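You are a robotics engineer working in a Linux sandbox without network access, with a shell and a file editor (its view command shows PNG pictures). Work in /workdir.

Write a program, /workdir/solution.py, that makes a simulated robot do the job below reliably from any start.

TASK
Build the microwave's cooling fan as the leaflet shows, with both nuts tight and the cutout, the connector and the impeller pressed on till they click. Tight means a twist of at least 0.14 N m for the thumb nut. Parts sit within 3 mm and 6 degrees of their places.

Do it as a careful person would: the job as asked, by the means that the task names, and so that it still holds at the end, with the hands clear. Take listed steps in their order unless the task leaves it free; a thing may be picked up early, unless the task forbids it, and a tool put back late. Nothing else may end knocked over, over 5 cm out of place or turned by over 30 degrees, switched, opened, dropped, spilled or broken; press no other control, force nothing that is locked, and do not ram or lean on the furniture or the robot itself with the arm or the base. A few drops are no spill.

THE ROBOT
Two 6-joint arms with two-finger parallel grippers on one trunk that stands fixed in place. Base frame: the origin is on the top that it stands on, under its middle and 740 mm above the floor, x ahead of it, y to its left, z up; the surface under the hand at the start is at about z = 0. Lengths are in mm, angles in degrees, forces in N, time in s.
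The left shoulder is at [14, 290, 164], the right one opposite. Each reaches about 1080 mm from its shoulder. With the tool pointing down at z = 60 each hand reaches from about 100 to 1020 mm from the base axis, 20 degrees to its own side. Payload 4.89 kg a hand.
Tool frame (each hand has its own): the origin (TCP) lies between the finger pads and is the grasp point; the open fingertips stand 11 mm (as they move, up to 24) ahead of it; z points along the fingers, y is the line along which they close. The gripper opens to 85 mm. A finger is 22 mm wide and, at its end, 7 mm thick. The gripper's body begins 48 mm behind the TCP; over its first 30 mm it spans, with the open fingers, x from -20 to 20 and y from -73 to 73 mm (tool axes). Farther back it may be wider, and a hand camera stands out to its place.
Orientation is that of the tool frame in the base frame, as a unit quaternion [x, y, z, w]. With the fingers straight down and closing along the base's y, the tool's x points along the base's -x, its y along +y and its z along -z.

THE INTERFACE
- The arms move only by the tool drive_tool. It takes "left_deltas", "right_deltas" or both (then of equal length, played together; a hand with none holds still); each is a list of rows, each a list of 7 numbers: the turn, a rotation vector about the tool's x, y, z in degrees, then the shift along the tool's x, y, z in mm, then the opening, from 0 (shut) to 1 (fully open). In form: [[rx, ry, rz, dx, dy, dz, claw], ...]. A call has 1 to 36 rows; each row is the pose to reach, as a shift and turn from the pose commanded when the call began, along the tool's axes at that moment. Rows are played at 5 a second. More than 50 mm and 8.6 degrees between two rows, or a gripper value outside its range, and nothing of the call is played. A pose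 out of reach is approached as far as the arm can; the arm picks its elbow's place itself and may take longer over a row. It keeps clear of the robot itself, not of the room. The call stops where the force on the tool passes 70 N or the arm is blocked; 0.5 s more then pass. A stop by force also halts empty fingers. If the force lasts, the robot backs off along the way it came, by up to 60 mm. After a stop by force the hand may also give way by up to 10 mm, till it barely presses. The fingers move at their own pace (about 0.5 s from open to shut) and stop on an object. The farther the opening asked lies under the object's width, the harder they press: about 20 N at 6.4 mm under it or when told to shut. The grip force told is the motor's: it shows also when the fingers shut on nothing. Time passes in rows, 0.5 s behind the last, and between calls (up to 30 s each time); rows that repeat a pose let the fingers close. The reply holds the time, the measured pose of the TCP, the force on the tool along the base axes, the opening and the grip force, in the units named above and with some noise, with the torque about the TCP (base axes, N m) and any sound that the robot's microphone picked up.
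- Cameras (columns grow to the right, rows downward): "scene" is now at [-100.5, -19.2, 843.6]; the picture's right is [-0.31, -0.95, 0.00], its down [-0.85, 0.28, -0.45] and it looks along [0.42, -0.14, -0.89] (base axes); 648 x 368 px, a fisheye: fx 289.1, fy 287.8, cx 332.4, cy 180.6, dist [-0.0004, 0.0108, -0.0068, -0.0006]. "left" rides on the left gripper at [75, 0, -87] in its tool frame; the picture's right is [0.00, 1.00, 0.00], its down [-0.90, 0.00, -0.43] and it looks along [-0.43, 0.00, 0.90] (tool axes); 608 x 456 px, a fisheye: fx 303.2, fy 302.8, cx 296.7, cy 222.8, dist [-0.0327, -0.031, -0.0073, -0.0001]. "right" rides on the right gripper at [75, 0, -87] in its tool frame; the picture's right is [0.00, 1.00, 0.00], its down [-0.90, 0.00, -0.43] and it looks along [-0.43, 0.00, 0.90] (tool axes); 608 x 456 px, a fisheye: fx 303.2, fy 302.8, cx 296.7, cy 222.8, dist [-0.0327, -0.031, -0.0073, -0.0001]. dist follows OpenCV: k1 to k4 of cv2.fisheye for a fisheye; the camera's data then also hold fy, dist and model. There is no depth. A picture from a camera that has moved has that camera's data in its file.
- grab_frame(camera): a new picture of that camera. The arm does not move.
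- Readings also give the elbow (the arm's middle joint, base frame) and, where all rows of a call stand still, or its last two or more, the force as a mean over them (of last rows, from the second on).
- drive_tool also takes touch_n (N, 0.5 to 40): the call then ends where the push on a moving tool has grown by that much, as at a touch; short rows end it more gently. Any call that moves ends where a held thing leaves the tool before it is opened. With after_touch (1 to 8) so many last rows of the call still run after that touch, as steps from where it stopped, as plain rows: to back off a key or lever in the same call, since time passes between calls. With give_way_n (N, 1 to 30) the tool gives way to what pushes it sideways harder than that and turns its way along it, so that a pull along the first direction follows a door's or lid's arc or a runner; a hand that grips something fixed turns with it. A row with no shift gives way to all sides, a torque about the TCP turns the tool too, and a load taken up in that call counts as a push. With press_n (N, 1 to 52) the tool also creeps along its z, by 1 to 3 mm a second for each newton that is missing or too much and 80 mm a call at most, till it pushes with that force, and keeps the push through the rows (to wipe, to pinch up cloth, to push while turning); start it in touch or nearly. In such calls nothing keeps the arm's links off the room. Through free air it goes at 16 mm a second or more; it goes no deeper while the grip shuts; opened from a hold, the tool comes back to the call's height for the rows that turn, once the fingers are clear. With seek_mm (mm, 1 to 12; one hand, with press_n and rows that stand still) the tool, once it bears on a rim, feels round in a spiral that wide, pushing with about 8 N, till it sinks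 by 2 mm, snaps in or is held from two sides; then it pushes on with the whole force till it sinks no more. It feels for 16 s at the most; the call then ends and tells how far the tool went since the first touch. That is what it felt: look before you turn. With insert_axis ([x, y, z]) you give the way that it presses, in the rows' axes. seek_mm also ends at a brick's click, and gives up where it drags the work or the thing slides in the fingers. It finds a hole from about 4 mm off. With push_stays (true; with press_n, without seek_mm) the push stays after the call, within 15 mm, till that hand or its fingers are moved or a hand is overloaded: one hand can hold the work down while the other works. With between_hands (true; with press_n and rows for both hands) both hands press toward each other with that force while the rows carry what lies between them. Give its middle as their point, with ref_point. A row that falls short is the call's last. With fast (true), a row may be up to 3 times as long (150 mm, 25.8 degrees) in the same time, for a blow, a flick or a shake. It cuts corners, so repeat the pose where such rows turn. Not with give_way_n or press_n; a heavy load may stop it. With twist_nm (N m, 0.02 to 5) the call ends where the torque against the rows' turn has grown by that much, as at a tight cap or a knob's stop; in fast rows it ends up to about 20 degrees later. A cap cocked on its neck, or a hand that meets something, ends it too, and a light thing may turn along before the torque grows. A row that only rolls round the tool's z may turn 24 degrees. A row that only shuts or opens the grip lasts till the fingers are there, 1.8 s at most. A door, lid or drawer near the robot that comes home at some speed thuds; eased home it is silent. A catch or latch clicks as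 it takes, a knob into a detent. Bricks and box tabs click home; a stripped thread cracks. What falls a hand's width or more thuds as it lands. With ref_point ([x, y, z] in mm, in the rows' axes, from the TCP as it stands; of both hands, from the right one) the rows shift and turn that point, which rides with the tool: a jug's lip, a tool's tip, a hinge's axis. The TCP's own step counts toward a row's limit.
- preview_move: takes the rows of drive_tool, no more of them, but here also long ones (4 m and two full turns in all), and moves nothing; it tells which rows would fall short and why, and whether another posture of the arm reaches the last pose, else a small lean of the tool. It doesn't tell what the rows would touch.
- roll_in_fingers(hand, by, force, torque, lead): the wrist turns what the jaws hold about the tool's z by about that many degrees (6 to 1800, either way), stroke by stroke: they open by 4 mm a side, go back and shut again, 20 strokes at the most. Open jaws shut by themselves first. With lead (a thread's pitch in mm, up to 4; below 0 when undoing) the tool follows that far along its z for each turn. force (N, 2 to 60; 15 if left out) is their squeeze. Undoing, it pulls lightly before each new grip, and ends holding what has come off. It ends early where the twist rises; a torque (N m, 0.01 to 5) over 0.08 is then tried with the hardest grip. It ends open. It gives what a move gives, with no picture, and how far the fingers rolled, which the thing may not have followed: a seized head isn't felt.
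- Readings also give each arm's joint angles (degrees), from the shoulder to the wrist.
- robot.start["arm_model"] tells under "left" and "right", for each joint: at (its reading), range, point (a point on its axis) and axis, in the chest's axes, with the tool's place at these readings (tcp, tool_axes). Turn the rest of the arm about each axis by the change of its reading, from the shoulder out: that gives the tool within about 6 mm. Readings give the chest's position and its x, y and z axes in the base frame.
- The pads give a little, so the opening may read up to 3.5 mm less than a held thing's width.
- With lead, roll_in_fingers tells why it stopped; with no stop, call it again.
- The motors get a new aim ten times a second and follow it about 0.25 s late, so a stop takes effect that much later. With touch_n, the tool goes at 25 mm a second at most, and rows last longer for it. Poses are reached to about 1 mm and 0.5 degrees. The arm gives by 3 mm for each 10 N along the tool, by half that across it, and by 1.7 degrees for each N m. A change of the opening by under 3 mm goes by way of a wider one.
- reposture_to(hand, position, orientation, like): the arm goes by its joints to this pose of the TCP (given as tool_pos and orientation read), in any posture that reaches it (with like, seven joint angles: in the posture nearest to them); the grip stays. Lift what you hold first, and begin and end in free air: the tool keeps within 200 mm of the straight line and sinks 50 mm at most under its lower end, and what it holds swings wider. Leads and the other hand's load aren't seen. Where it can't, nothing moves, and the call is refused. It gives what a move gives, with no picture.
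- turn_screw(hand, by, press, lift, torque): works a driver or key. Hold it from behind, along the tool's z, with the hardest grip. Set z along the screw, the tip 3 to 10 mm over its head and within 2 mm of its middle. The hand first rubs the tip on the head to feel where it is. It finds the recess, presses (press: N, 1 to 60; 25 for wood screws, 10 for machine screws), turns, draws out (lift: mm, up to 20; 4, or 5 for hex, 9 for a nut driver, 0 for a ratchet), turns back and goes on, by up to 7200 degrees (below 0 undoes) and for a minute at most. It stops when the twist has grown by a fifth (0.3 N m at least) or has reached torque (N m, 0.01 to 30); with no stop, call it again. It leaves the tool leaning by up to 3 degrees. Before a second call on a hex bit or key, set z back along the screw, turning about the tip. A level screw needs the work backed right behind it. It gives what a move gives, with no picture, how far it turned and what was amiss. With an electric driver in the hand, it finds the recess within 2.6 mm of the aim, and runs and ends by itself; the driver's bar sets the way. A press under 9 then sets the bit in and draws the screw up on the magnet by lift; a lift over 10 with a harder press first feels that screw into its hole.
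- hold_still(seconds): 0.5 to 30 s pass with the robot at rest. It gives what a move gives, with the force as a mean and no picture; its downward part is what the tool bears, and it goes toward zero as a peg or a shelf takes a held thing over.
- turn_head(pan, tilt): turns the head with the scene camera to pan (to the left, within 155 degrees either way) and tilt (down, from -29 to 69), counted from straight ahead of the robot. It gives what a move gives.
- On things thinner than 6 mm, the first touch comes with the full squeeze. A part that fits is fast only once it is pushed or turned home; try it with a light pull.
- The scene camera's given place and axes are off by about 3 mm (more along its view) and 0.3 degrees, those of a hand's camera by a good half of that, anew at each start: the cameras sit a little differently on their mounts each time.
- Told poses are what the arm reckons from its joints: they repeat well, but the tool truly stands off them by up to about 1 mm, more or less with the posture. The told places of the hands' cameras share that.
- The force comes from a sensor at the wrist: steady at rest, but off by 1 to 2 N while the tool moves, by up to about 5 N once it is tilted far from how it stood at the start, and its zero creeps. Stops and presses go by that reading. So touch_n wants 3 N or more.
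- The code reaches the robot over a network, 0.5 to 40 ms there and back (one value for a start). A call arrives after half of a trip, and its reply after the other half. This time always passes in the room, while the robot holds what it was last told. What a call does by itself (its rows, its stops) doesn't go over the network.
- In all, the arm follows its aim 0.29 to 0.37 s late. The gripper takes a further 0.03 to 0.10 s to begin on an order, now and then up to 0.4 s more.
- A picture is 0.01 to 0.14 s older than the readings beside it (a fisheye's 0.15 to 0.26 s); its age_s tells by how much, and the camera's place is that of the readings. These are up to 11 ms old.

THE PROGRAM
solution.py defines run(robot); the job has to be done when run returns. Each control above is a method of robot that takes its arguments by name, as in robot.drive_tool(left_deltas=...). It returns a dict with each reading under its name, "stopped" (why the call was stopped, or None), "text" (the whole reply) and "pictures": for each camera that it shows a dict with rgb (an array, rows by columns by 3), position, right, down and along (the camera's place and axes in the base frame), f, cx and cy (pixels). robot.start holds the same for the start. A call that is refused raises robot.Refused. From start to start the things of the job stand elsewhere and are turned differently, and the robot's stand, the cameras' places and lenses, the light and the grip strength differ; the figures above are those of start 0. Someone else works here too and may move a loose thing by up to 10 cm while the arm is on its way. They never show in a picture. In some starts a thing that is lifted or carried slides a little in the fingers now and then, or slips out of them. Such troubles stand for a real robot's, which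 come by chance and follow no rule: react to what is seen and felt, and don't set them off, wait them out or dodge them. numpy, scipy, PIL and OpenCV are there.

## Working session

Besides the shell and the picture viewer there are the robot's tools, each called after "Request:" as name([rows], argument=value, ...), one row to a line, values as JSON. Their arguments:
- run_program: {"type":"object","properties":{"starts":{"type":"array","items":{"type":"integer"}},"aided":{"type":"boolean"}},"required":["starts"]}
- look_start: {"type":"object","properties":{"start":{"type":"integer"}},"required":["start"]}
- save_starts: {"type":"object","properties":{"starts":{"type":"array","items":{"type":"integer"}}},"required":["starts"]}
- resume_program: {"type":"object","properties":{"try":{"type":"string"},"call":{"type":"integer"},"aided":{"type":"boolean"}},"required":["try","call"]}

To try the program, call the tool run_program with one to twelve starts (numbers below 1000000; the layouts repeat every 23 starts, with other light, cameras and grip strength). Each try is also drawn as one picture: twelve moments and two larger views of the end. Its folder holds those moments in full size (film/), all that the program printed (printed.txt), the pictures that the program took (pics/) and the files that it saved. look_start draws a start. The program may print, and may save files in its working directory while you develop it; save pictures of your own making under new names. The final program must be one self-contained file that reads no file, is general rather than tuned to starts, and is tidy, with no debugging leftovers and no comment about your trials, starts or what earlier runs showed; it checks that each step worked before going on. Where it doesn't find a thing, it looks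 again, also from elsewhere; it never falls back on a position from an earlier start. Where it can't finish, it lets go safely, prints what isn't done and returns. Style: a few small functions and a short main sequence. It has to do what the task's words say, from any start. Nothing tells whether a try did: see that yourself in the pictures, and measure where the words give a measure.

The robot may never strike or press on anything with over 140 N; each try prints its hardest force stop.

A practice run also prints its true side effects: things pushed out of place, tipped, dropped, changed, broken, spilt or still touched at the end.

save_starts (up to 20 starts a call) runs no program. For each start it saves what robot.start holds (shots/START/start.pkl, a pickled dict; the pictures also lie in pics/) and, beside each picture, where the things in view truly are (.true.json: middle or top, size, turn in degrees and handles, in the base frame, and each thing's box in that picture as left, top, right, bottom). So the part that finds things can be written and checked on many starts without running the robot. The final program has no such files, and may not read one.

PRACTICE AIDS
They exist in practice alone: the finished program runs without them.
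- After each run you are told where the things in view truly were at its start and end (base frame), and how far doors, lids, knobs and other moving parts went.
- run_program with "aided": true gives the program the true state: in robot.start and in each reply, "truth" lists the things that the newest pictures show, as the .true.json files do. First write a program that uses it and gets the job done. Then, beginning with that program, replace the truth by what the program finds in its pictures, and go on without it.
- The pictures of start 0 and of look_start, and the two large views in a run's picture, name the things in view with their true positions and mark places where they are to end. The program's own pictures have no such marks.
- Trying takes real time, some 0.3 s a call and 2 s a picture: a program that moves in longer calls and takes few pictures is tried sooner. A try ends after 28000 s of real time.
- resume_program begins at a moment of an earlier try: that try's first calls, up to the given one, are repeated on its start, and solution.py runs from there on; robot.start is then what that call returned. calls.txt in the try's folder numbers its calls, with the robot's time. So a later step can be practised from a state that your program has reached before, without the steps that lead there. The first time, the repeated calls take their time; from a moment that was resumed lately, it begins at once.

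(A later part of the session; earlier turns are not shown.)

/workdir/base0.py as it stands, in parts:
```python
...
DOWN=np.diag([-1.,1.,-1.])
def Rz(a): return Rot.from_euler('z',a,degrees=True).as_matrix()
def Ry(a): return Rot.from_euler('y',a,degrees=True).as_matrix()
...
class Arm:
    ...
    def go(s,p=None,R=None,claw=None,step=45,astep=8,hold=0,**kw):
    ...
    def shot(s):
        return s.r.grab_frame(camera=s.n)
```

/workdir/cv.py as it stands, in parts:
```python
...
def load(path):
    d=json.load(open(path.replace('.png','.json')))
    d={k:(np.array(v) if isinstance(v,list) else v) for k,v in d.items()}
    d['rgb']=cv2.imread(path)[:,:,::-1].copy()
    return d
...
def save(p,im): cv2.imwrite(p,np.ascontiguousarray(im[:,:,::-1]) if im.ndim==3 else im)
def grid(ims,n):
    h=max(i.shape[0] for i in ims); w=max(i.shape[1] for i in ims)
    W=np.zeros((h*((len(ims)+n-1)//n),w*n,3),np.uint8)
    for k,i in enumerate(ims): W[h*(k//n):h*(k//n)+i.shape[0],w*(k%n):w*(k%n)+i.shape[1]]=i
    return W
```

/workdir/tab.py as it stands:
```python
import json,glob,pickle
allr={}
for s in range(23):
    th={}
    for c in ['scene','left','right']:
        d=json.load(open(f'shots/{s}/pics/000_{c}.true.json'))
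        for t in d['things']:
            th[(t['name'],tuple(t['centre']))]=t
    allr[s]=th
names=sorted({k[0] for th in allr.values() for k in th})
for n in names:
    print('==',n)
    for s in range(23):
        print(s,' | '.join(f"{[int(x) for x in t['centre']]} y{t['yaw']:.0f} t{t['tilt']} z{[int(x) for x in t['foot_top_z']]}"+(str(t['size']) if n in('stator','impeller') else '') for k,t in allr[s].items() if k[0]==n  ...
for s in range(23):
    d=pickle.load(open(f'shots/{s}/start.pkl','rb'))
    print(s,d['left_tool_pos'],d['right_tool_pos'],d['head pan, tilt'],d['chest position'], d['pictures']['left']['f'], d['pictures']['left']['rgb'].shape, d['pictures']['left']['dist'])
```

View /workdir/v/a0.png

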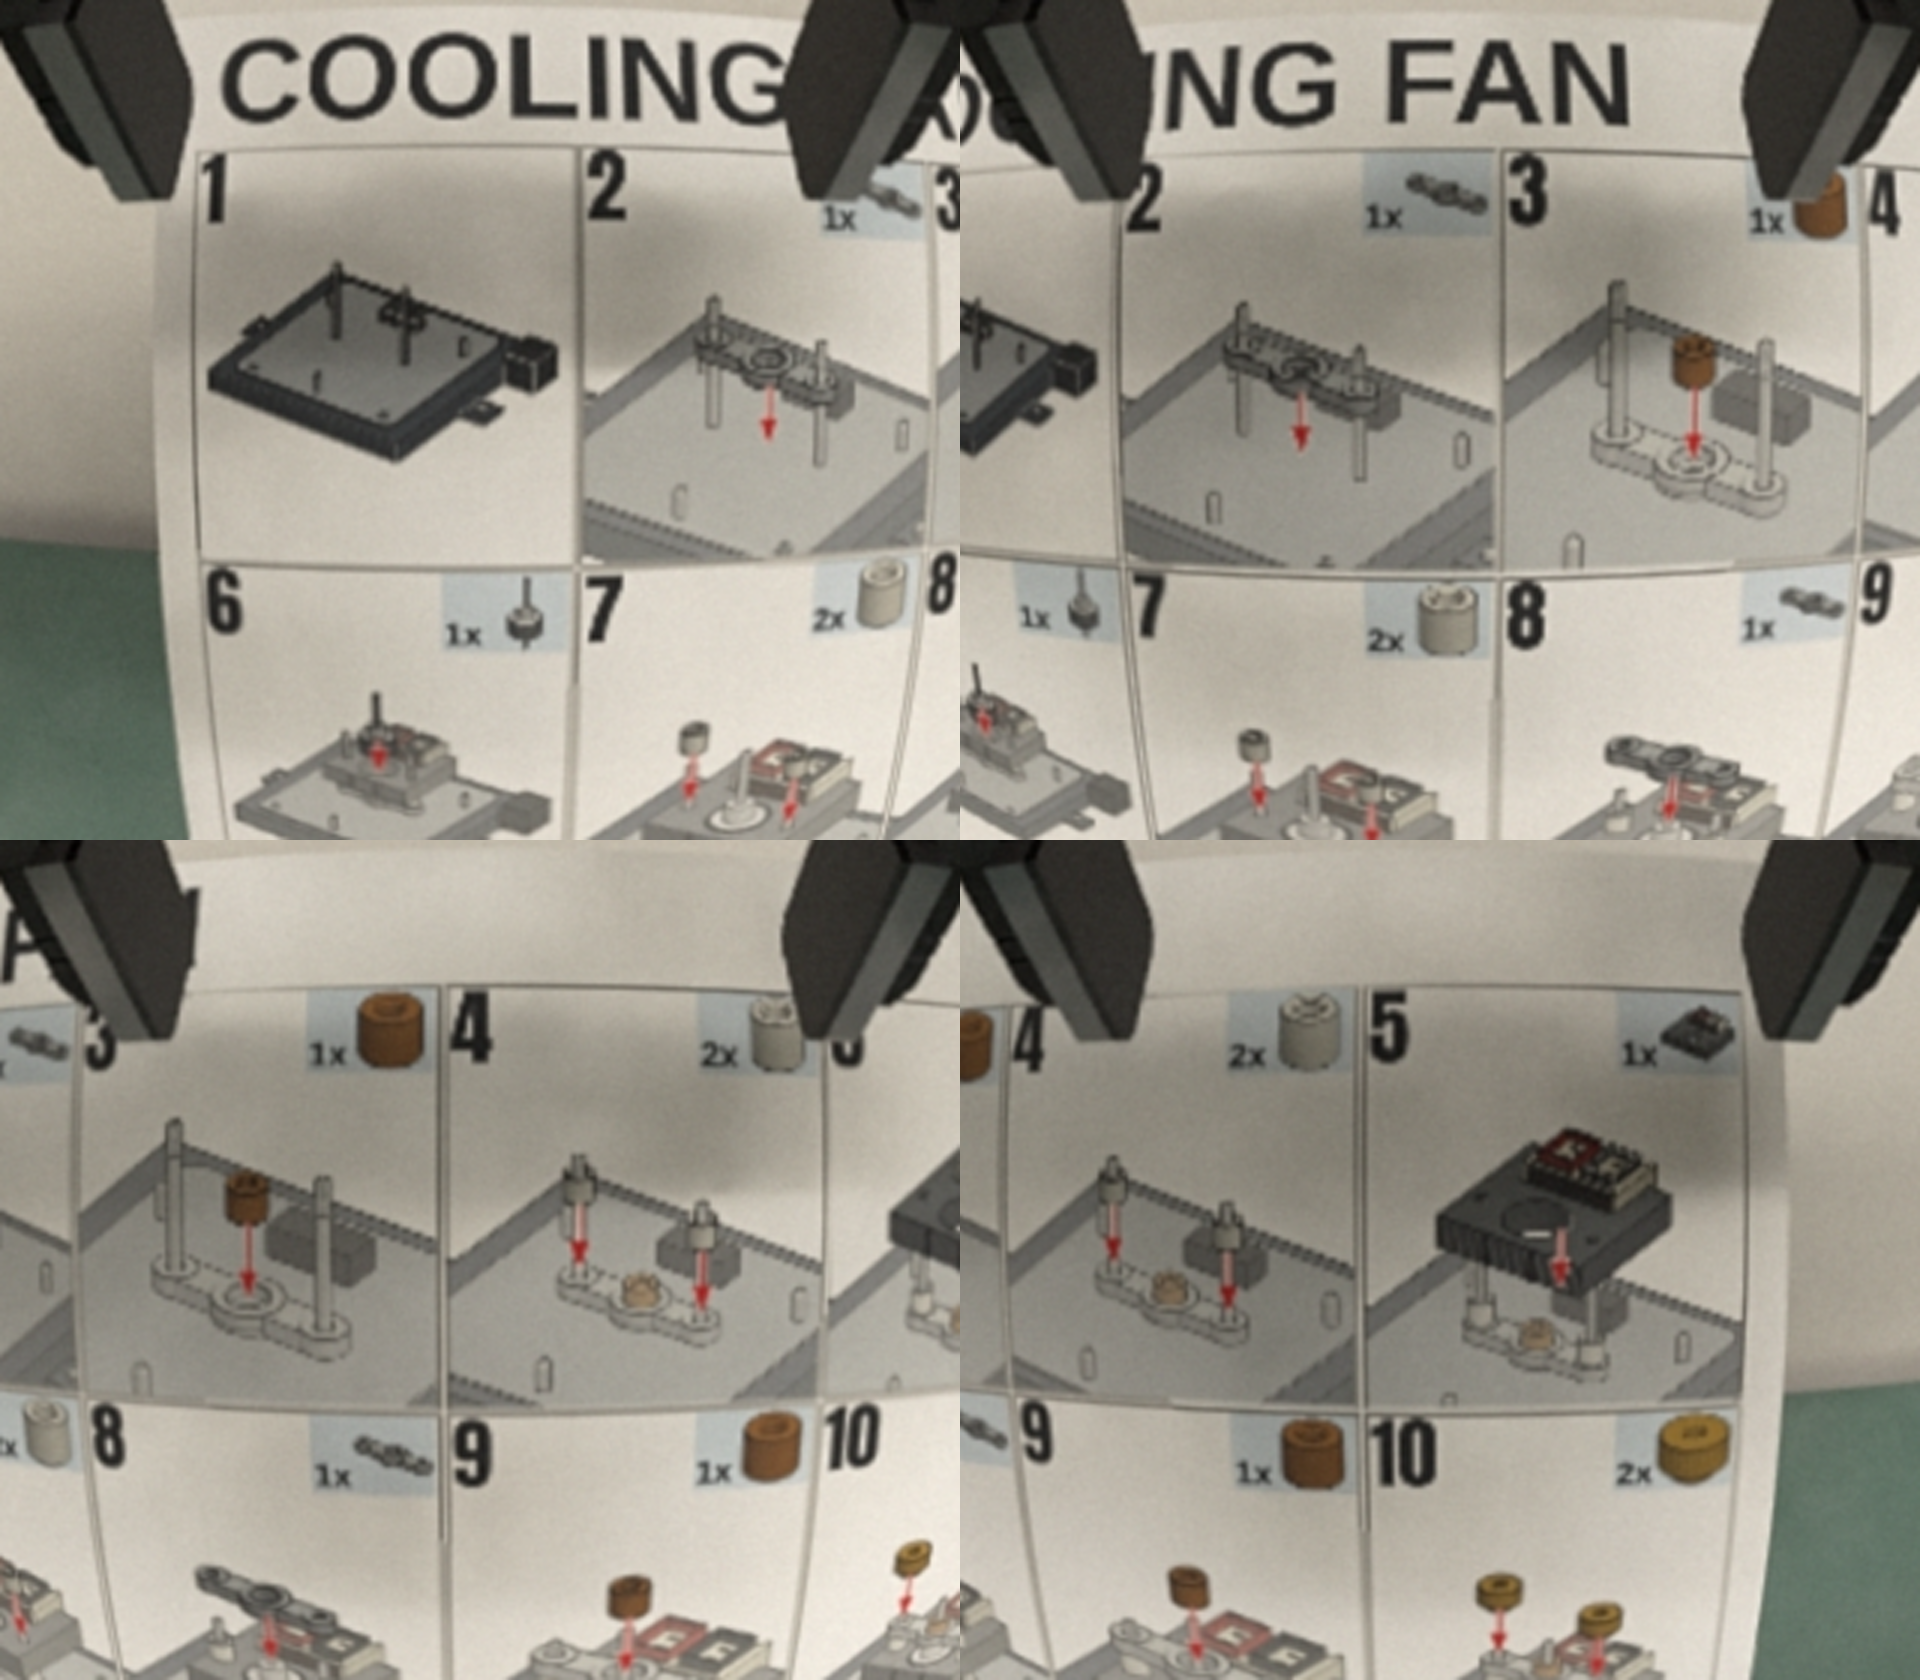

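View /workdir/v/a2.png

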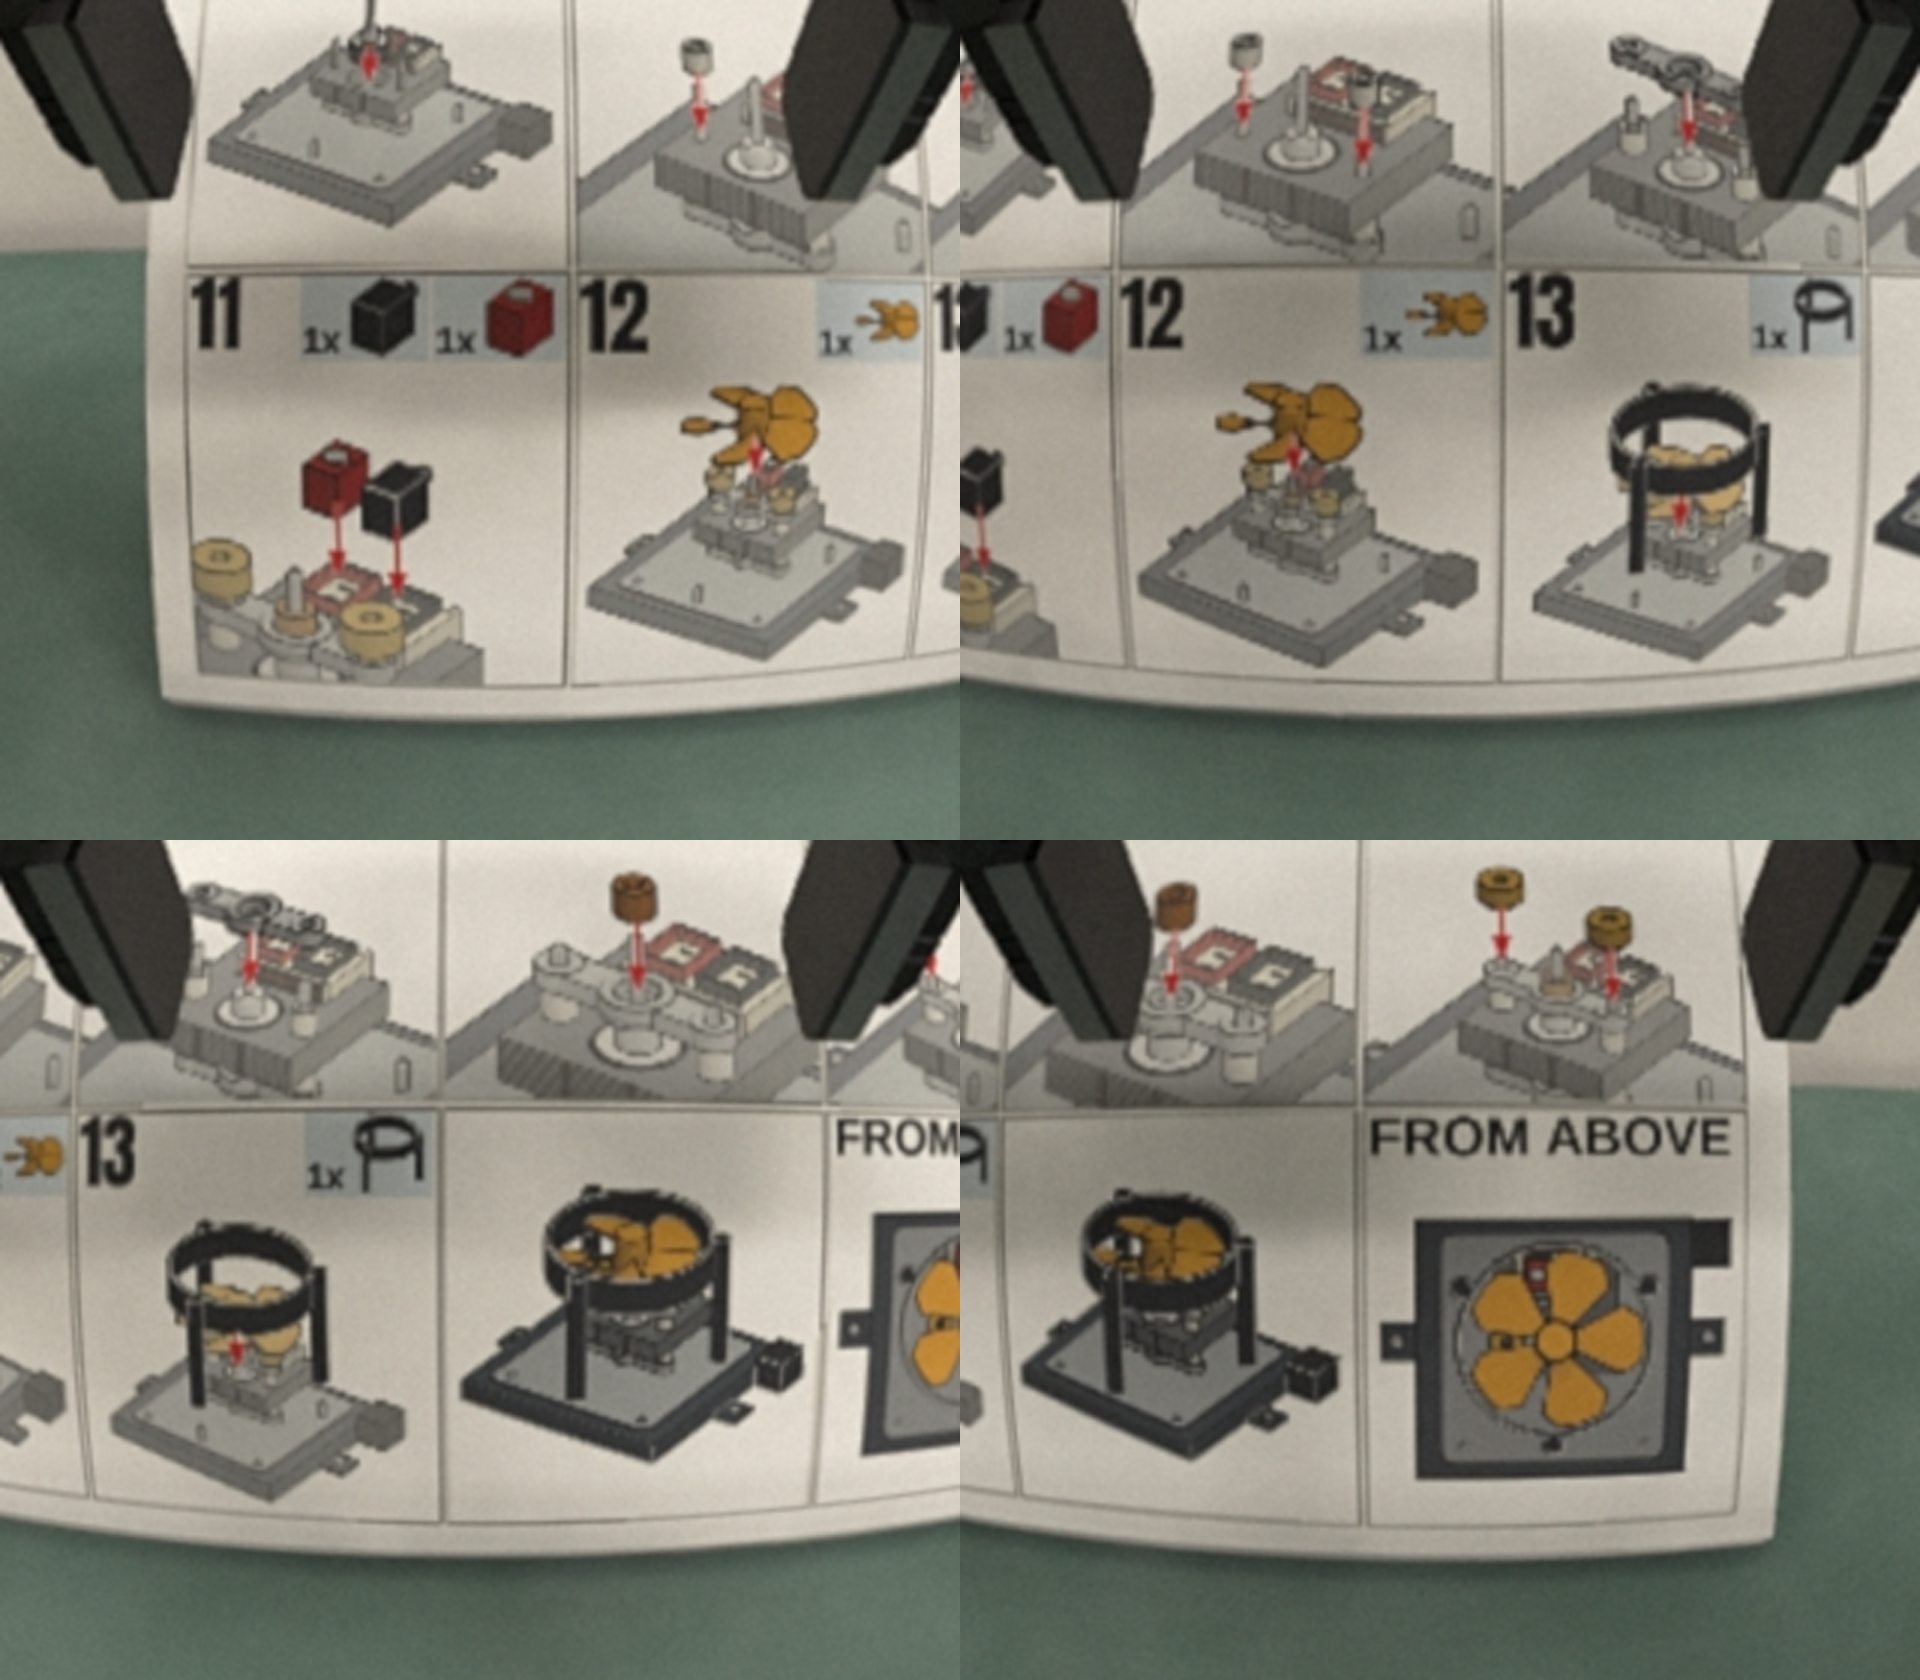

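View /workdir/v/b.png

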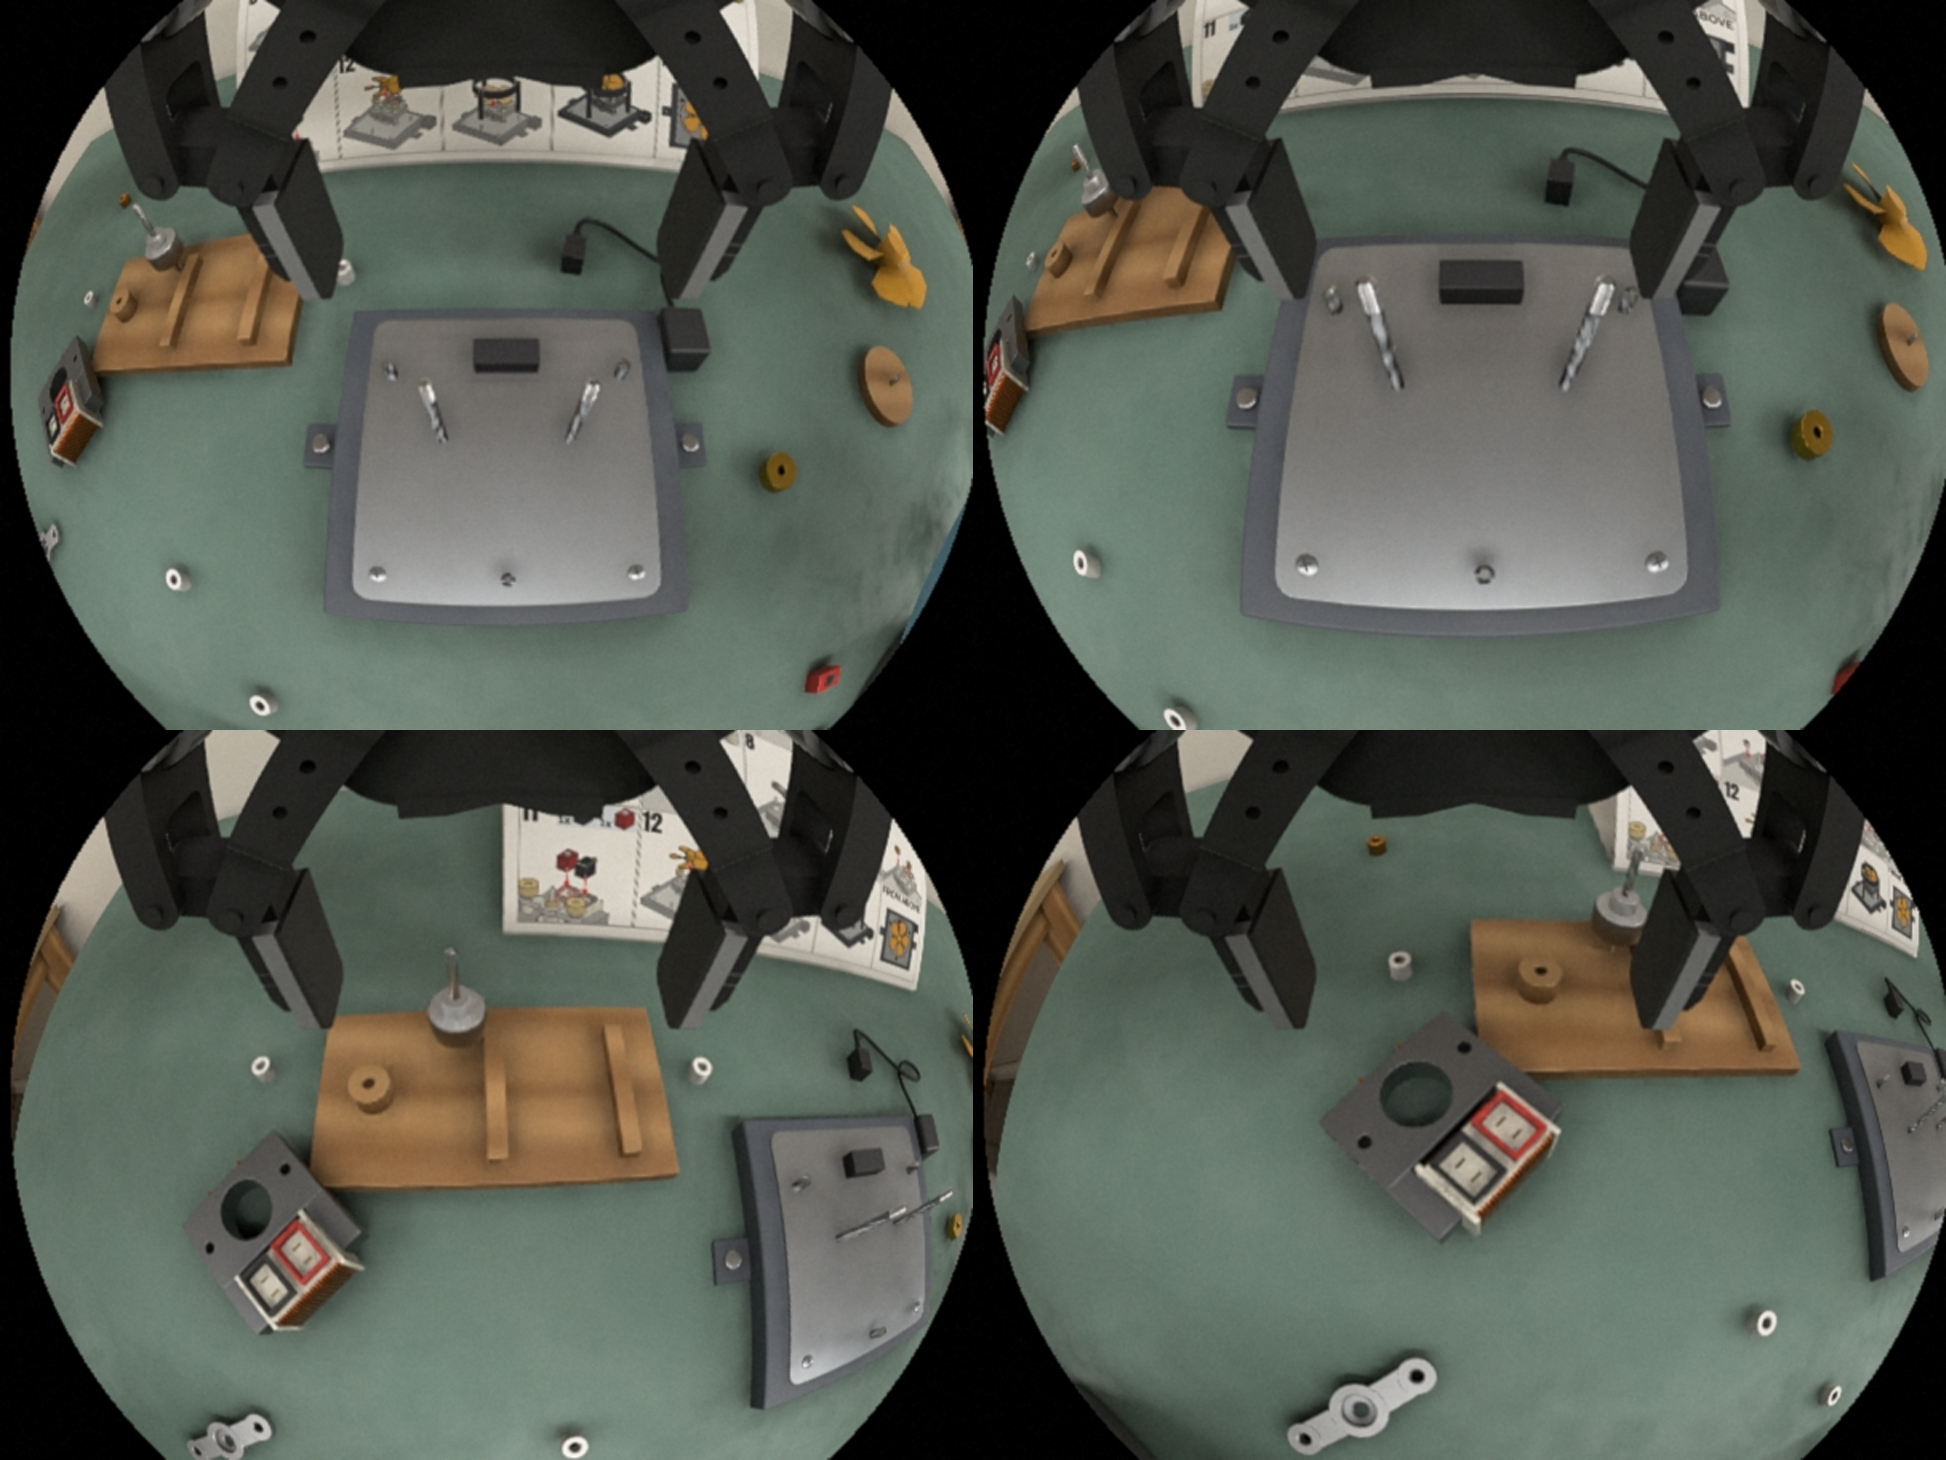

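```bash
cd /workdir
cat base0.py > solution.py; cat >> solution.py <<'E'
def run(robot):
    L=Arm(robot,'left'); Rr=Arm(robot,'right')
    Rr.go([450,-600,350])
    log=[]
    def view(A,tag,c,yaw,back=30,tilt=0,off=0):
        R=Rz(yaw)@Ry(-tilt)@DOWN
        p=np.array(c,float)-R[:,2]*back+R[:,0]*off
        A.go(p,R,hold=1); rep=A.shot(); 
        c=rep['pictures'][A.n]; log.append((tag,A.n,A.mp.copy(),A.mR.copy(),c)); print(tag,yaw,tilt,A.mp,A.rep[A.n+'_joint angles'])
    L.go([350,0,250])
    F=[310,-116,80]
    for yaw in (0,45,90,135): view(L,'fix',F,yaw,40)
    for yaw in (60,-45,-90,-135): view(L,'fix',F,yaw,40)
    view(L,'fix',F,0,40,45); view(L,'fix',F,-90,40,45)
    L.go([300,0,200],DOWN)
    L.go([306,209,150],DOWN)
    for yaw in (-45,45,135): view(L,'stator',[306,209,40],yaw,30)
    view(L,'stator',[306,209,40],45,40,-25)
    L.go([306,209,150],DOWN)
    L.go([419,119,150],DOWN)
    view(L,'rotor',[419,119,90],0,30); view(L,'rotor',[419,119,70],0,50,45);view(L,'rotor',[419,119,70],-60,50,55)
    L.go([350,119,170],DOWN)
    L.go([207,63,100],DOWN)
    view(L,'spacer',[207,63,12],-90,25); view(L,'spacer',[207,63,12],-90,25,-25,10)
    L.go([300,150,150],DOWN)
    L.go([534,268,150],DOWN)
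    view(L,'bush',[534,268,12],0,25); view(L,'bush',[534,268,12],0,25,-25,10); view(L,'bush',[534,268,12],0,35,40,10)
    L.go([450,400,300],DOWN)
    Rr.go([400,-400,250])
    Rr.go([310,-116,200])
    for yaw in (0,-60,-120,60,120): view(Rr,'fixR',F,yaw,40)
    Rr.go([250,100,200],Rz(90)@DOWN)
    view(Rr,'bridge',[182,244,8],90,30); view(Rr,'bridge',[182,244,8],40,30); view(Rr,'bridge',[182,244,8],90,30,-25,10)
    Rr.go([250,100,200],Rz(90)@DOWN)
    Rr.go([415,-162,200],DOWN)
    for yaw in (0,-90,90): view(Rr,'conn',[415,-162,18],yaw,30)
    Rr.go([380,-162,200],DOWN)
    Rr.go([273,-269,150],DOWN)
    view(Rr,'nut',[273,-269,15],-90,30); view(Rr,'nut',[273,-269,15],-90,30,-25,10)
    Rr.go([350,-350,200],DOWN)
    for yaw,t in ((0,0),(0,-25),(0,35)): view(Rr,'imp',[441,-449,40],yaw,40,t)
    Rr.go([400,-449,250],DOWN)
    Rr.go([300,-587,250],Rz(-90)@DOWN)
    view(Rr,'shroud',[250,-600,104],-90,60)
    view(Rr,'shroud',[250,-600,104],-150,60)
    Rr.go([450,-600,350],DOWN)
    L.go([250,0,250],Rz(-90)@DOWN)
    L.go([139,-260,150],Rz(-90)@DOWN)
    view(L,'cut',[139,-290,18],-90,35);view(L,'cut',[139,-290,18],-130,35)
    pickle.dump(log,open('log.pkl','wb'))
E
```

```text
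(no output)
```

Request:
run_program(starts=[3])

```text
start 3: the program ran to its end; ended at 160 s after 108 calls; force stops 1, the hardest at 81 N; side effects: none; picture: runs/004_start3/film.png
truly, at the start (base frame, mm): stator middle [306.0, 209.0, 19.0], turned 137.0 degrees; rotor middle [419.0, 119.0, 48.0], turned 169.0 degrees; bearing bridge middle [113.0, 284.0, 4.0], turned 85.0 degrees; bearing bridge middle [182.0, 244.0, 4.0], turned 127.0 degrees; bronze bush middle [534.0, 268.0, 6.0], turned -70.0 degrees; nylon spacer middle [146.0, 5.0, 6.0], turned -89.0 degrees; nylon spacer middle [406.0, -20.0, 6.0], turned 9.0 degrees; nylon spacer middle [207.0, 63.0, 6.0], turned -19.0 degrees; nylon spacer middle [406.0, 237.0, 6.0], turned -143.0 degrees; fan shroud middle [190.0, -587.0, 52.0], turned 83.0 degrees; thumb nut middle [273.0, -269.0, 8.0], turned 63.0 degrees; thermal cutout middle [139.0, -302.0, 9.0], turned -1.0 degrees; motor connector middle [415.0, -162.0, 9.0], turned -102.0 degrees; impeller middle [441.0, -449.0, 20.0], turned 10.0 degrees; motor rest middle [392.0, 102.0, 13.0], turned -88.0 degrees; leaflet middle [609.0, -116.0, 133.0], turned -90.0 degrees
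truly, at the end (base frame, mm): stator middle [306.0, 209.0, 19.0], turned 137.0 degrees; rotor middle [419.0, 119.0, 48.0], turned 169.0 degrees; bearing bridge middle [113.0, 284.0, 4.0], turned 85.0 degrees; bronze bush middle [77.0, 47.0, 6.0], turned -138.0 degrees; bearing bridge middle [182.0, 244.0, 4.0], turned 127.0 degrees; nylon spacer middle [146.0, 5.0, 6.0], turned -89.0 degrees; nylon spacer middle [406.0, -20.0, 6.0], turned 9.0 degrees; nylon spacer middle [207.0, 63.0, 6.0], turned -19.0 degrees; fan shroud middle [190.0, -587.0, 52.0], turned 83.0 degrees; thumb nut middle [77.0, -312.0, 8.0], turned 37.0 degrees; thumb nut middle [273.0, -269.0, 8.0], turned 63.0 degrees; thermal cutout middle [139.0, -302.0, 9.0], turned -1.0 degrees; motor connector middle [415.0, -162.0, 9.0], turned -102.0 degrees; impeller middle [441.0, -449.0, 20.0], turned 10.0 degrees; motor lead middle [416.0, -216.0, 7.0]; peg stand middle [325.0, -395.0, 11.0], turned -90.0 degrees
1, 47.6]
stator 135 0 [371.5 203.8  69.4] [14.0, -3.0, 0.0, 137.9, 134.7, 89.9, 137.5]
stator 45 -25 [385.5 212.6  75.5] [2.3, 3.6, 0.0, 127.5, 110.6, 75.6, 33.3]
rotor 0 0 [464.2  92.6 119.5] [24.1, 10.6, 0.0, 113.5, 124.1, 90.0, 12.7]
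rotor 0 45 [429.8 100.1 105. ] [32.2, 14.9, 0.0, 143.9, 201.7, 104.4, 15.1]
rotor -60 55 [451.9 131.6  98.8] [-6.0, 12.6, 0.0, 148.2, 177.7, 36.7, -69.1]
spacer -90 0 [245.2  79.6  36.8] [41.3, 3.2, 0.0, 138.9, 141.9, 90.1, -60.3]
spacer -90 -25 [245.4  78.3  39.7] [52.9, 12.5, 0.0, 125.3, 120.9, 108.3, -45.8]
bush 0 0 [606.2 216.   36.6] [7.2, 25.5, 0.0, 107.7, 133.0, 90.0, -4.5]
bush 0 -25 [607.3 215.5  38.7] [7.9, 35.9, 0.0, 86.1, 97.1, 91.6, -3.2]
bush 0 40 [577.  221.8  32.3] [5.1, 29.3, 0.0, 136.9, 205.9, 85.8, -5.0]
fixR 0 0 [ 310.  -116.3  119.9] [30.6, -7.0, 0.0, 131.9, 124.8, 90.0, 30.7]
fixR -60 0 [ 310.  -116.2  119.7] [30.7, -7.0, 0.0, 131.8, 124.8, 90.0, 90.9]
fixR -120 0 [ 310.1 -116.2  119.6] [30.6, -6.9, 0.0, 131.8, 124.8, 89.9, 150.5]
fixR 60 0 [ 309.8 -116.1  119. ] [30.5, -7.0, 0.0, 131.9, 125.0, 89.8, -29.5]
fixR 120 0 [ 309.7 -116.1  119.5] [30.7, -7.0, 0.0, 131.9, 125.0, 90.0, -89.4]
bridge 90 0 [199.7 205.3  80.5] [65.3, 28.1, 0.0, 95.4, 123.4, 90.0, -24.6]
bridge 40 0 [199.8 205.2  80.4] [65.3, 28.0, 0.0, 95.5, 123.5, 89.9, -24.6]
bridge 90 -25 [199.2 206.3  80.7] [67.8, 30.5, 0.0, 90.4, 116.3, 96.2, -37.0]
stopped stopped in row 5 (right hand): the force on the tool passed its limit at 81 N (the readings are from after the stop); the commanded pose is now the measured one
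conn 0 0 [ 536.6 -124.8   10. ] [11.9, 24.8, 0.0, 116.7, 142.8, 76.5, -3.1]
conn -90 0 [ 415.  -166.1   51.5] [17.1, 7.0, 0.0, 131.4, 138.9, 89.0, 107.5]
conn 90 0 [ 414.9 -166.1   51.4] [17.2, 7.2, 0.0, 131.1, 138.2, 89.1, -72.5]
nut -90 0 [ 273.2 -272.9   47.4] [2.4, -23.6, 0.0, 156.0, 132.3, 89.0, 92.7]
nut -90 -25 [ 273.4 -273.8   47.7] [-11.0, -31.1, 0.0, 158.9, 125.6, 78.1, 78.9]
imp 0 0 [ 440.5 -439.8  118.6] [-15.4, -7.3, 0.0, 134.4, 130.4, 102.4, -15.4]
imp 0 -25 [ 457.5 -440.2  116. ] [-12.3, 8.4, 0.0, 115.0, 100.8, 106.6, -6.0]
imp 0 35 [ 420.5 -441.3  112.8] [-28.0, -18.0, 0.0, 159.1, 173.4, 86.1, -30.1]
shroud -90 0 [ 260.  -564.5  247.8] [-56.7, -43.6, 0.0, 134.0, 98.3, 101.1, 33.4]
shroud -150 0 [ 260.  -564.4  247.5] [-56.8, -43.7, 0.0, 134.1, 98.4, 100.9, 93.2]
cut -90 0 [ 150.6 -166.7  173.1] [68.1, 16.2, 0.0, 97.4, 113.6, 89.9, -33.4]
cut -130 0 [ 150.6 -166.7  173. ] [68.1, 16.2, 0.0, 97.3, 113.6, 89.9, -51.1]
```

```bash
cd /workdir; head -14 runs/004_start3/printed.txt; python3 -c "
from cv import *
import pickle
log=pickle.load(open('runs/004_start3/log.pkl','rb'))
def f(i,s=1.0): return cv2.resize(log[i][4]['rgb'][::-1,::-1],None,fx=s,fy=s,interpolation=cv2.INTER_CUBIC)
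save('v/a.png',grid([f(i) for i in (0,2,4,8,9,11)],3))
"
```

```text
fix 0 0 [ 309.8 -116.4  120. ] [51.9, 19.4, 0.0, 101.8, 121.1, 90.0, 51.9]
fix 45 0 [ 310.  -116.3  120. ] [51.9, 19.3, 0.0, 101.8, 121.2, 90.0, 97.2]
fix 90 0 [ 310.  -116.3  119.9] [51.9, 19.4, 0.0, 101.8, 121.1, 90.0, 142.0]
fix 135 0 [ 311.3 -115.6  120. ] [51.8, 19.4, 0.0, 101.8, 121.2, 89.9, 175.4]
fix 60 0 [ 311.2 -115.6  119.9] [51.8, 19.4, 0.0, 101.8, 121.2, 90.0, 100.4]
fix -45 0 [ 311.2 -115.6  120.3] [51.8, 19.3, 0.0, 101.8, 121.2, 89.9, -4.9]
fix -90 0 [ 311.3 -115.6  120.2] [51.7, 19.4, 0.0, 101.7, 121.0, 89.9, -49.8]
fix -135 0 [ 311.3 -115.7  120.1] [51.8, 19.4, 0.0, 101.6, 120.9, 90.0, -94.8]
fix 0 45 [ 283.3 -110.7  108.9] [68.1, 23.6, 0.0, 121.7, 174.3, 126.2, 47.1]
fix -90 45 [316.5 -87.7 108.9] [32.0, 15.8, 0.0, 130.6, 165.6, 48.4, -62.1]
stator -45 0 [371.6 203.4  70.2] [14.1, -3.1, 0.0, 138.0, 134.8, 90.1, -42.5]
stator 45 0 [371.6 203.5  69.9] [14.2, -3.1, 0.0, 137.9, 134.8, 90.1, 47.6]
stator 135 0 [371.5 203.8  69.4] [14.0, -3.0, 0.0, 137.9, 134.7, 89.9, 137.5]
stator 45 -25 [385.5 212.6  75.5] [2.3, 3.6, 0.0, 127.5, 110.6, 75.6, 33.3]
```

View /workdir/v/a.png

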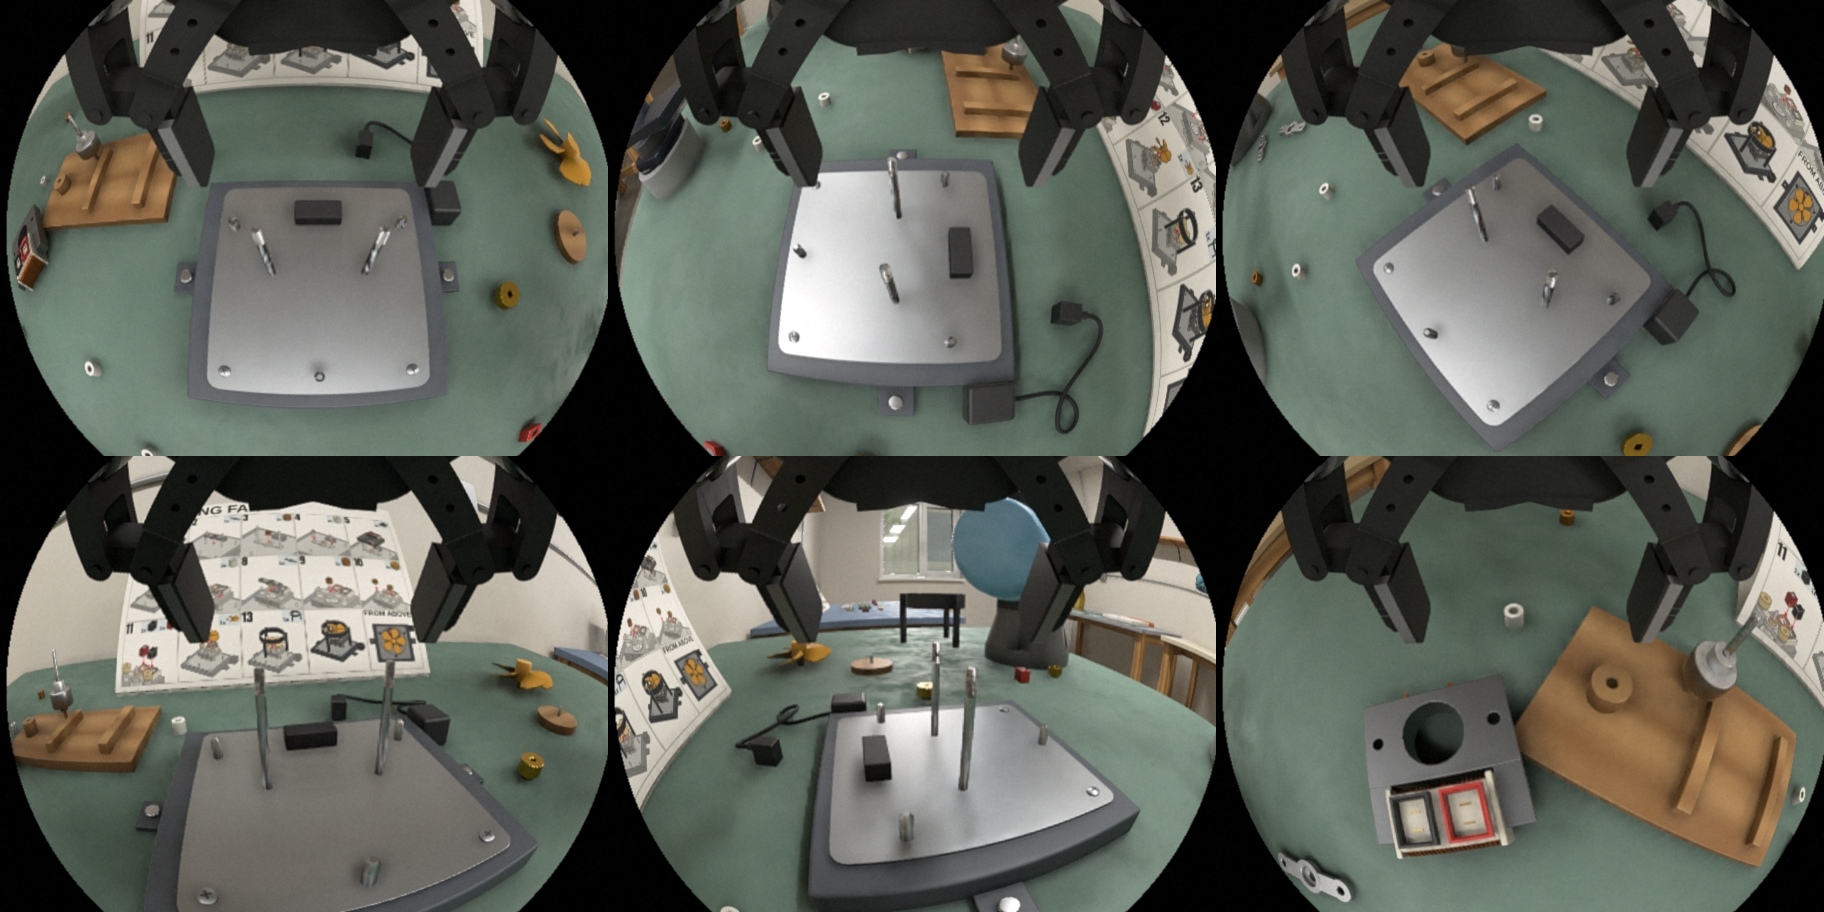

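```bash
cd /workdir
cat > base0.py <<'E'
import numpy as np, cv2, pickle, os, time
from scipy.spatial.transform import Rotation as Rot
DOWN=np.diag([-1.,1.,-1.])
def Rz(a): return Rot.from_euler('z',a,degrees=True).as_matrix()
def Ry(a): return Rot.from_euler('y',a,degrees=True).as_matrix()
def Rx(a): return Rot.from_euler('x',a,degrees=True).as_matrix()
def wrap(a): return (a+180)%360-180
def yaw_of(R): return np.degrees(np.arctan2(-R[0,1],R[1,1]))
def extra(rep): return ' / '.join(l for l in rep['text'].split('\n') if not l.startswith(('time','left_','right_','chest','head','left joints','right joints')))
class Arm:
    def __init__(s,robot,name):
        s.r=robot; s.n=name; s.sg=1 if name=='left' else -1; s.base=np.array([60,420.*s.sg]); s.take(robot.start); s.p=s.mp.copy(); s.R=s.mR.copy(); s.claw=min(1,robot.start[name+'_opening']/85)
    def take(s,rep):
        s.rep=rep; s.mp=np.array(rep[s.n+'_tool_pos'],float); s.mR=Rot.from_quat(rep[s.n+'_orientation']).as_matrix()
    def sync(s): s.p=s.mp.copy(); s.R=s.mR.copy()
    def polar(s,p):
        d=p[:2]-s.base; r=np.sqrt(max(d@d-133.3**2,1)); return np.degrees(np.arctan2(d[1],d[0])+s.sg*np.arctan2(133.3,r)),r
    def unpolar(s,h,r,z):
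        c,n=np.cos(np.radians(h)),np.sin(np.radians(h)); return np.array([*(s.base+r*np.array([c,n])+s.sg*133.3*np.array([n,-c])),z])
    def play(s,poses,claw=None,hold=0,**kw):
        claw=s.claw if claw is None else claw
        poses=poses+[poses[-1]]*hold
        for i in range(0,len(poses),36):
            rows=[[*Rot.from_matrix(s.R.T@R).as_rotvec(degrees=True),*(s.R.T@(p-s.p)),claw] for p,R in poses[i:i+36]]
            rep=s.r.drive_tool(**{s.n+'_deltas':[[float(x) for x in r] for r in rows]},**kw)
            s.take(rep); s.claw=claw; s.p,s.R=poses[i:i+36][-1]
            e=extra(rep)
            if e: print('   >>',e)
            if rep['stopped'] or 'commanded pose is now' in rep['text'] or np.linalg.norm(s.p-s.mp)>15:
                s.sync(); return rep
        return rep
    def go(s,p=None,R=None,claw=None,step=45,astep=8,hold=0,**kw):
        p=s.p if p is None else np.array(p,float); R=s.R if R is None else R
        rv=Rot.from_matrix(s.R.T@R).as_rotvec(degrees=True); d=p-s.p
        n=max(1,int(np.ceil(max(np.linalg.norm(d)/step,np.linalg.norm(rv)/astep))))
        return s.play([(s.p+d*k/n,s.R@Rot.from_rotvec(rv*k/n,degrees=True).as_matrix()) for k in range(1,n+1)],claw,hold,**kw)
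    def travel(s,p,yaw,tilt=np.eye(3),claw=None,hold=0):
        p=np.array(p,float); h0,r0=s.polar(s.p); h1,r1=s.polar(p); y0=yaw_of(s.R); w0=wrap(y0-h0); w1=wrap(yaw-h1)
        t0=Rot.from_matrix(Rz(-y0)@s.R@DOWN).as_rotvec(); t1=Rot.from_matrix(tilt).as_rotvec()
        n=int(max(1,np.hypot(np.radians(h1-h0)*(max(r0,r1)+80),np.hypot(r1-r0,p[2]-s.p[2]))/42,np.hypot(w1+h1-w0-h0,np.degrees(np.linalg.norm(t1-t0)))/7.5))+1
        P=[]
        for k in range(1,n+1):
            f=k/n; h=h0+f*(h1-h0)
            P.append((s.unpolar(h,r0+f*(r1-r0),s.p[2]+f*(p[2]-s.p[2])),Rz(h+w0+f*(w1-w0))@Rot.from_rotvec(t0+f*(t1-t0)).as_matrix()@DOWN))
        return s.play(P,claw,hold)
    def park(s):
        s.go([*s.p[:2],max(s.p[2],330)]); s.travel(s.unpolar(80*s.sg,330,380),80*s.sg)
    def shot(s):
        return s.r.grab_frame(camera=s.n)
E
cat base0.py > solution.py; cat >> solution.py <<'E'
def run(robot):
    L=Arm(robot,'left'); Rr=Arm(robot,'right')
    Rr.park()
    log=[]
    def view(A,tag,c,yaw,back=30,tilt=0,off=0):
        R=Rz(yaw)@Ry(-tilt)@DOWN
        p=np.array(c,float)-R[:,2]*back+R[:,0]*off
        A.travel(p,yaw,Ry(-tilt),hold=1); rep=A.shot(); 
        c=rep['pictures'][A.n]; log.append((tag,A.n,A.mp.copy(),A.mR.copy(),c)); print(len(log)-1,tag,yaw,tilt,(A.mp-p).round(1),A.rep[A.n+'_joint angles'])
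    def hop(A,x,y,yaw,z=170):
        A.go([*A.p[:2],max(z,A.p[2])]); A.travel([x,y,z],yaw)
    hop(L,350,0,0,250)
    F=[310,-116,80]
    for yaw in (90,45,0,-45,-90,-135): view(L,'fix',F,yaw,40)
    view(L,'fix',F,-90,40,45);view(L,'fix',F,0,40,45)
    hop(L,306,209,-45)
    for yaw in (-45,45,135): view(L,'stator',[306,209,40],yaw,30)
    view(L,'stator',[306,209,40],45,40,-25)
    view(L,'stator',[306,209,50],45,40,40)
    view(L,'stator',[306,209,50],-45,40,40)
    hop(L,419,119,0)
    view(L,'rotor',[419,119,90],0,30); view(L,'rotor',[419,119,70],0,50,45);view(L,'rotor',[419,119,70],-60,50,55)
    hop(L,207,63,-90)
    view(L,'spacer',[207,63,12],-90,25); view(L,'spacer',[207,63,12],-90,25,-25,10)
    hop(L,520,268,0)
    view(L,'bush',[534,268,12],0,25); view(L,'bush',[534,268,12],0,25,-25,10); view(L,'bush',[534,268,12],0,35,40,10)
    L.park()
    hop(Rr,310,-116,0,200)
    for yaw in (-120,-60,0,60,120): view(Rr,'fixR',F,yaw,40)
    hop(Rr,182,244,90)
    view(Rr,'bridge',[182,244,8],90,30); view(Rr,'bridge',[182,244,8],40,30); view(Rr,'bridge',[182,244,8],90,30,-25,10)
    hop(Rr,415,-162,0)
    for yaw in (-90,0,90): view(Rr,'conn',[415,-162,18],yaw,30)
    hop(Rr,273,-269,-90)
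    view(Rr,'nut',[273,-269,15],-90,30); view(Rr,'nut',[273,-269,15],-90,30,-25,10)
    hop(Rr,441,-449,0)
    for yaw,t in ((0,0),(0,-25),(-60,45)): view(Rr,'imp',[441,-449,40],yaw,40,t)
    hop(Rr,300,-587,-90,230)
    view(Rr,'shroud',[230,-600,104],-90,60)
    view(Rr,'shroud',[230,-600,104],-150,60)
    view(Rr,'shroud',[230,-600,104],-210,60)
    Rr.park()
    hop(L,139,-260,-90)
    view(L,'cut',[139,-295,18],-90,30);view(L,'cut',[139,-295,18],-130,30)
    pickle.dump(log,open('log.pkl','wb'))
E
```

```text
(no output)
```

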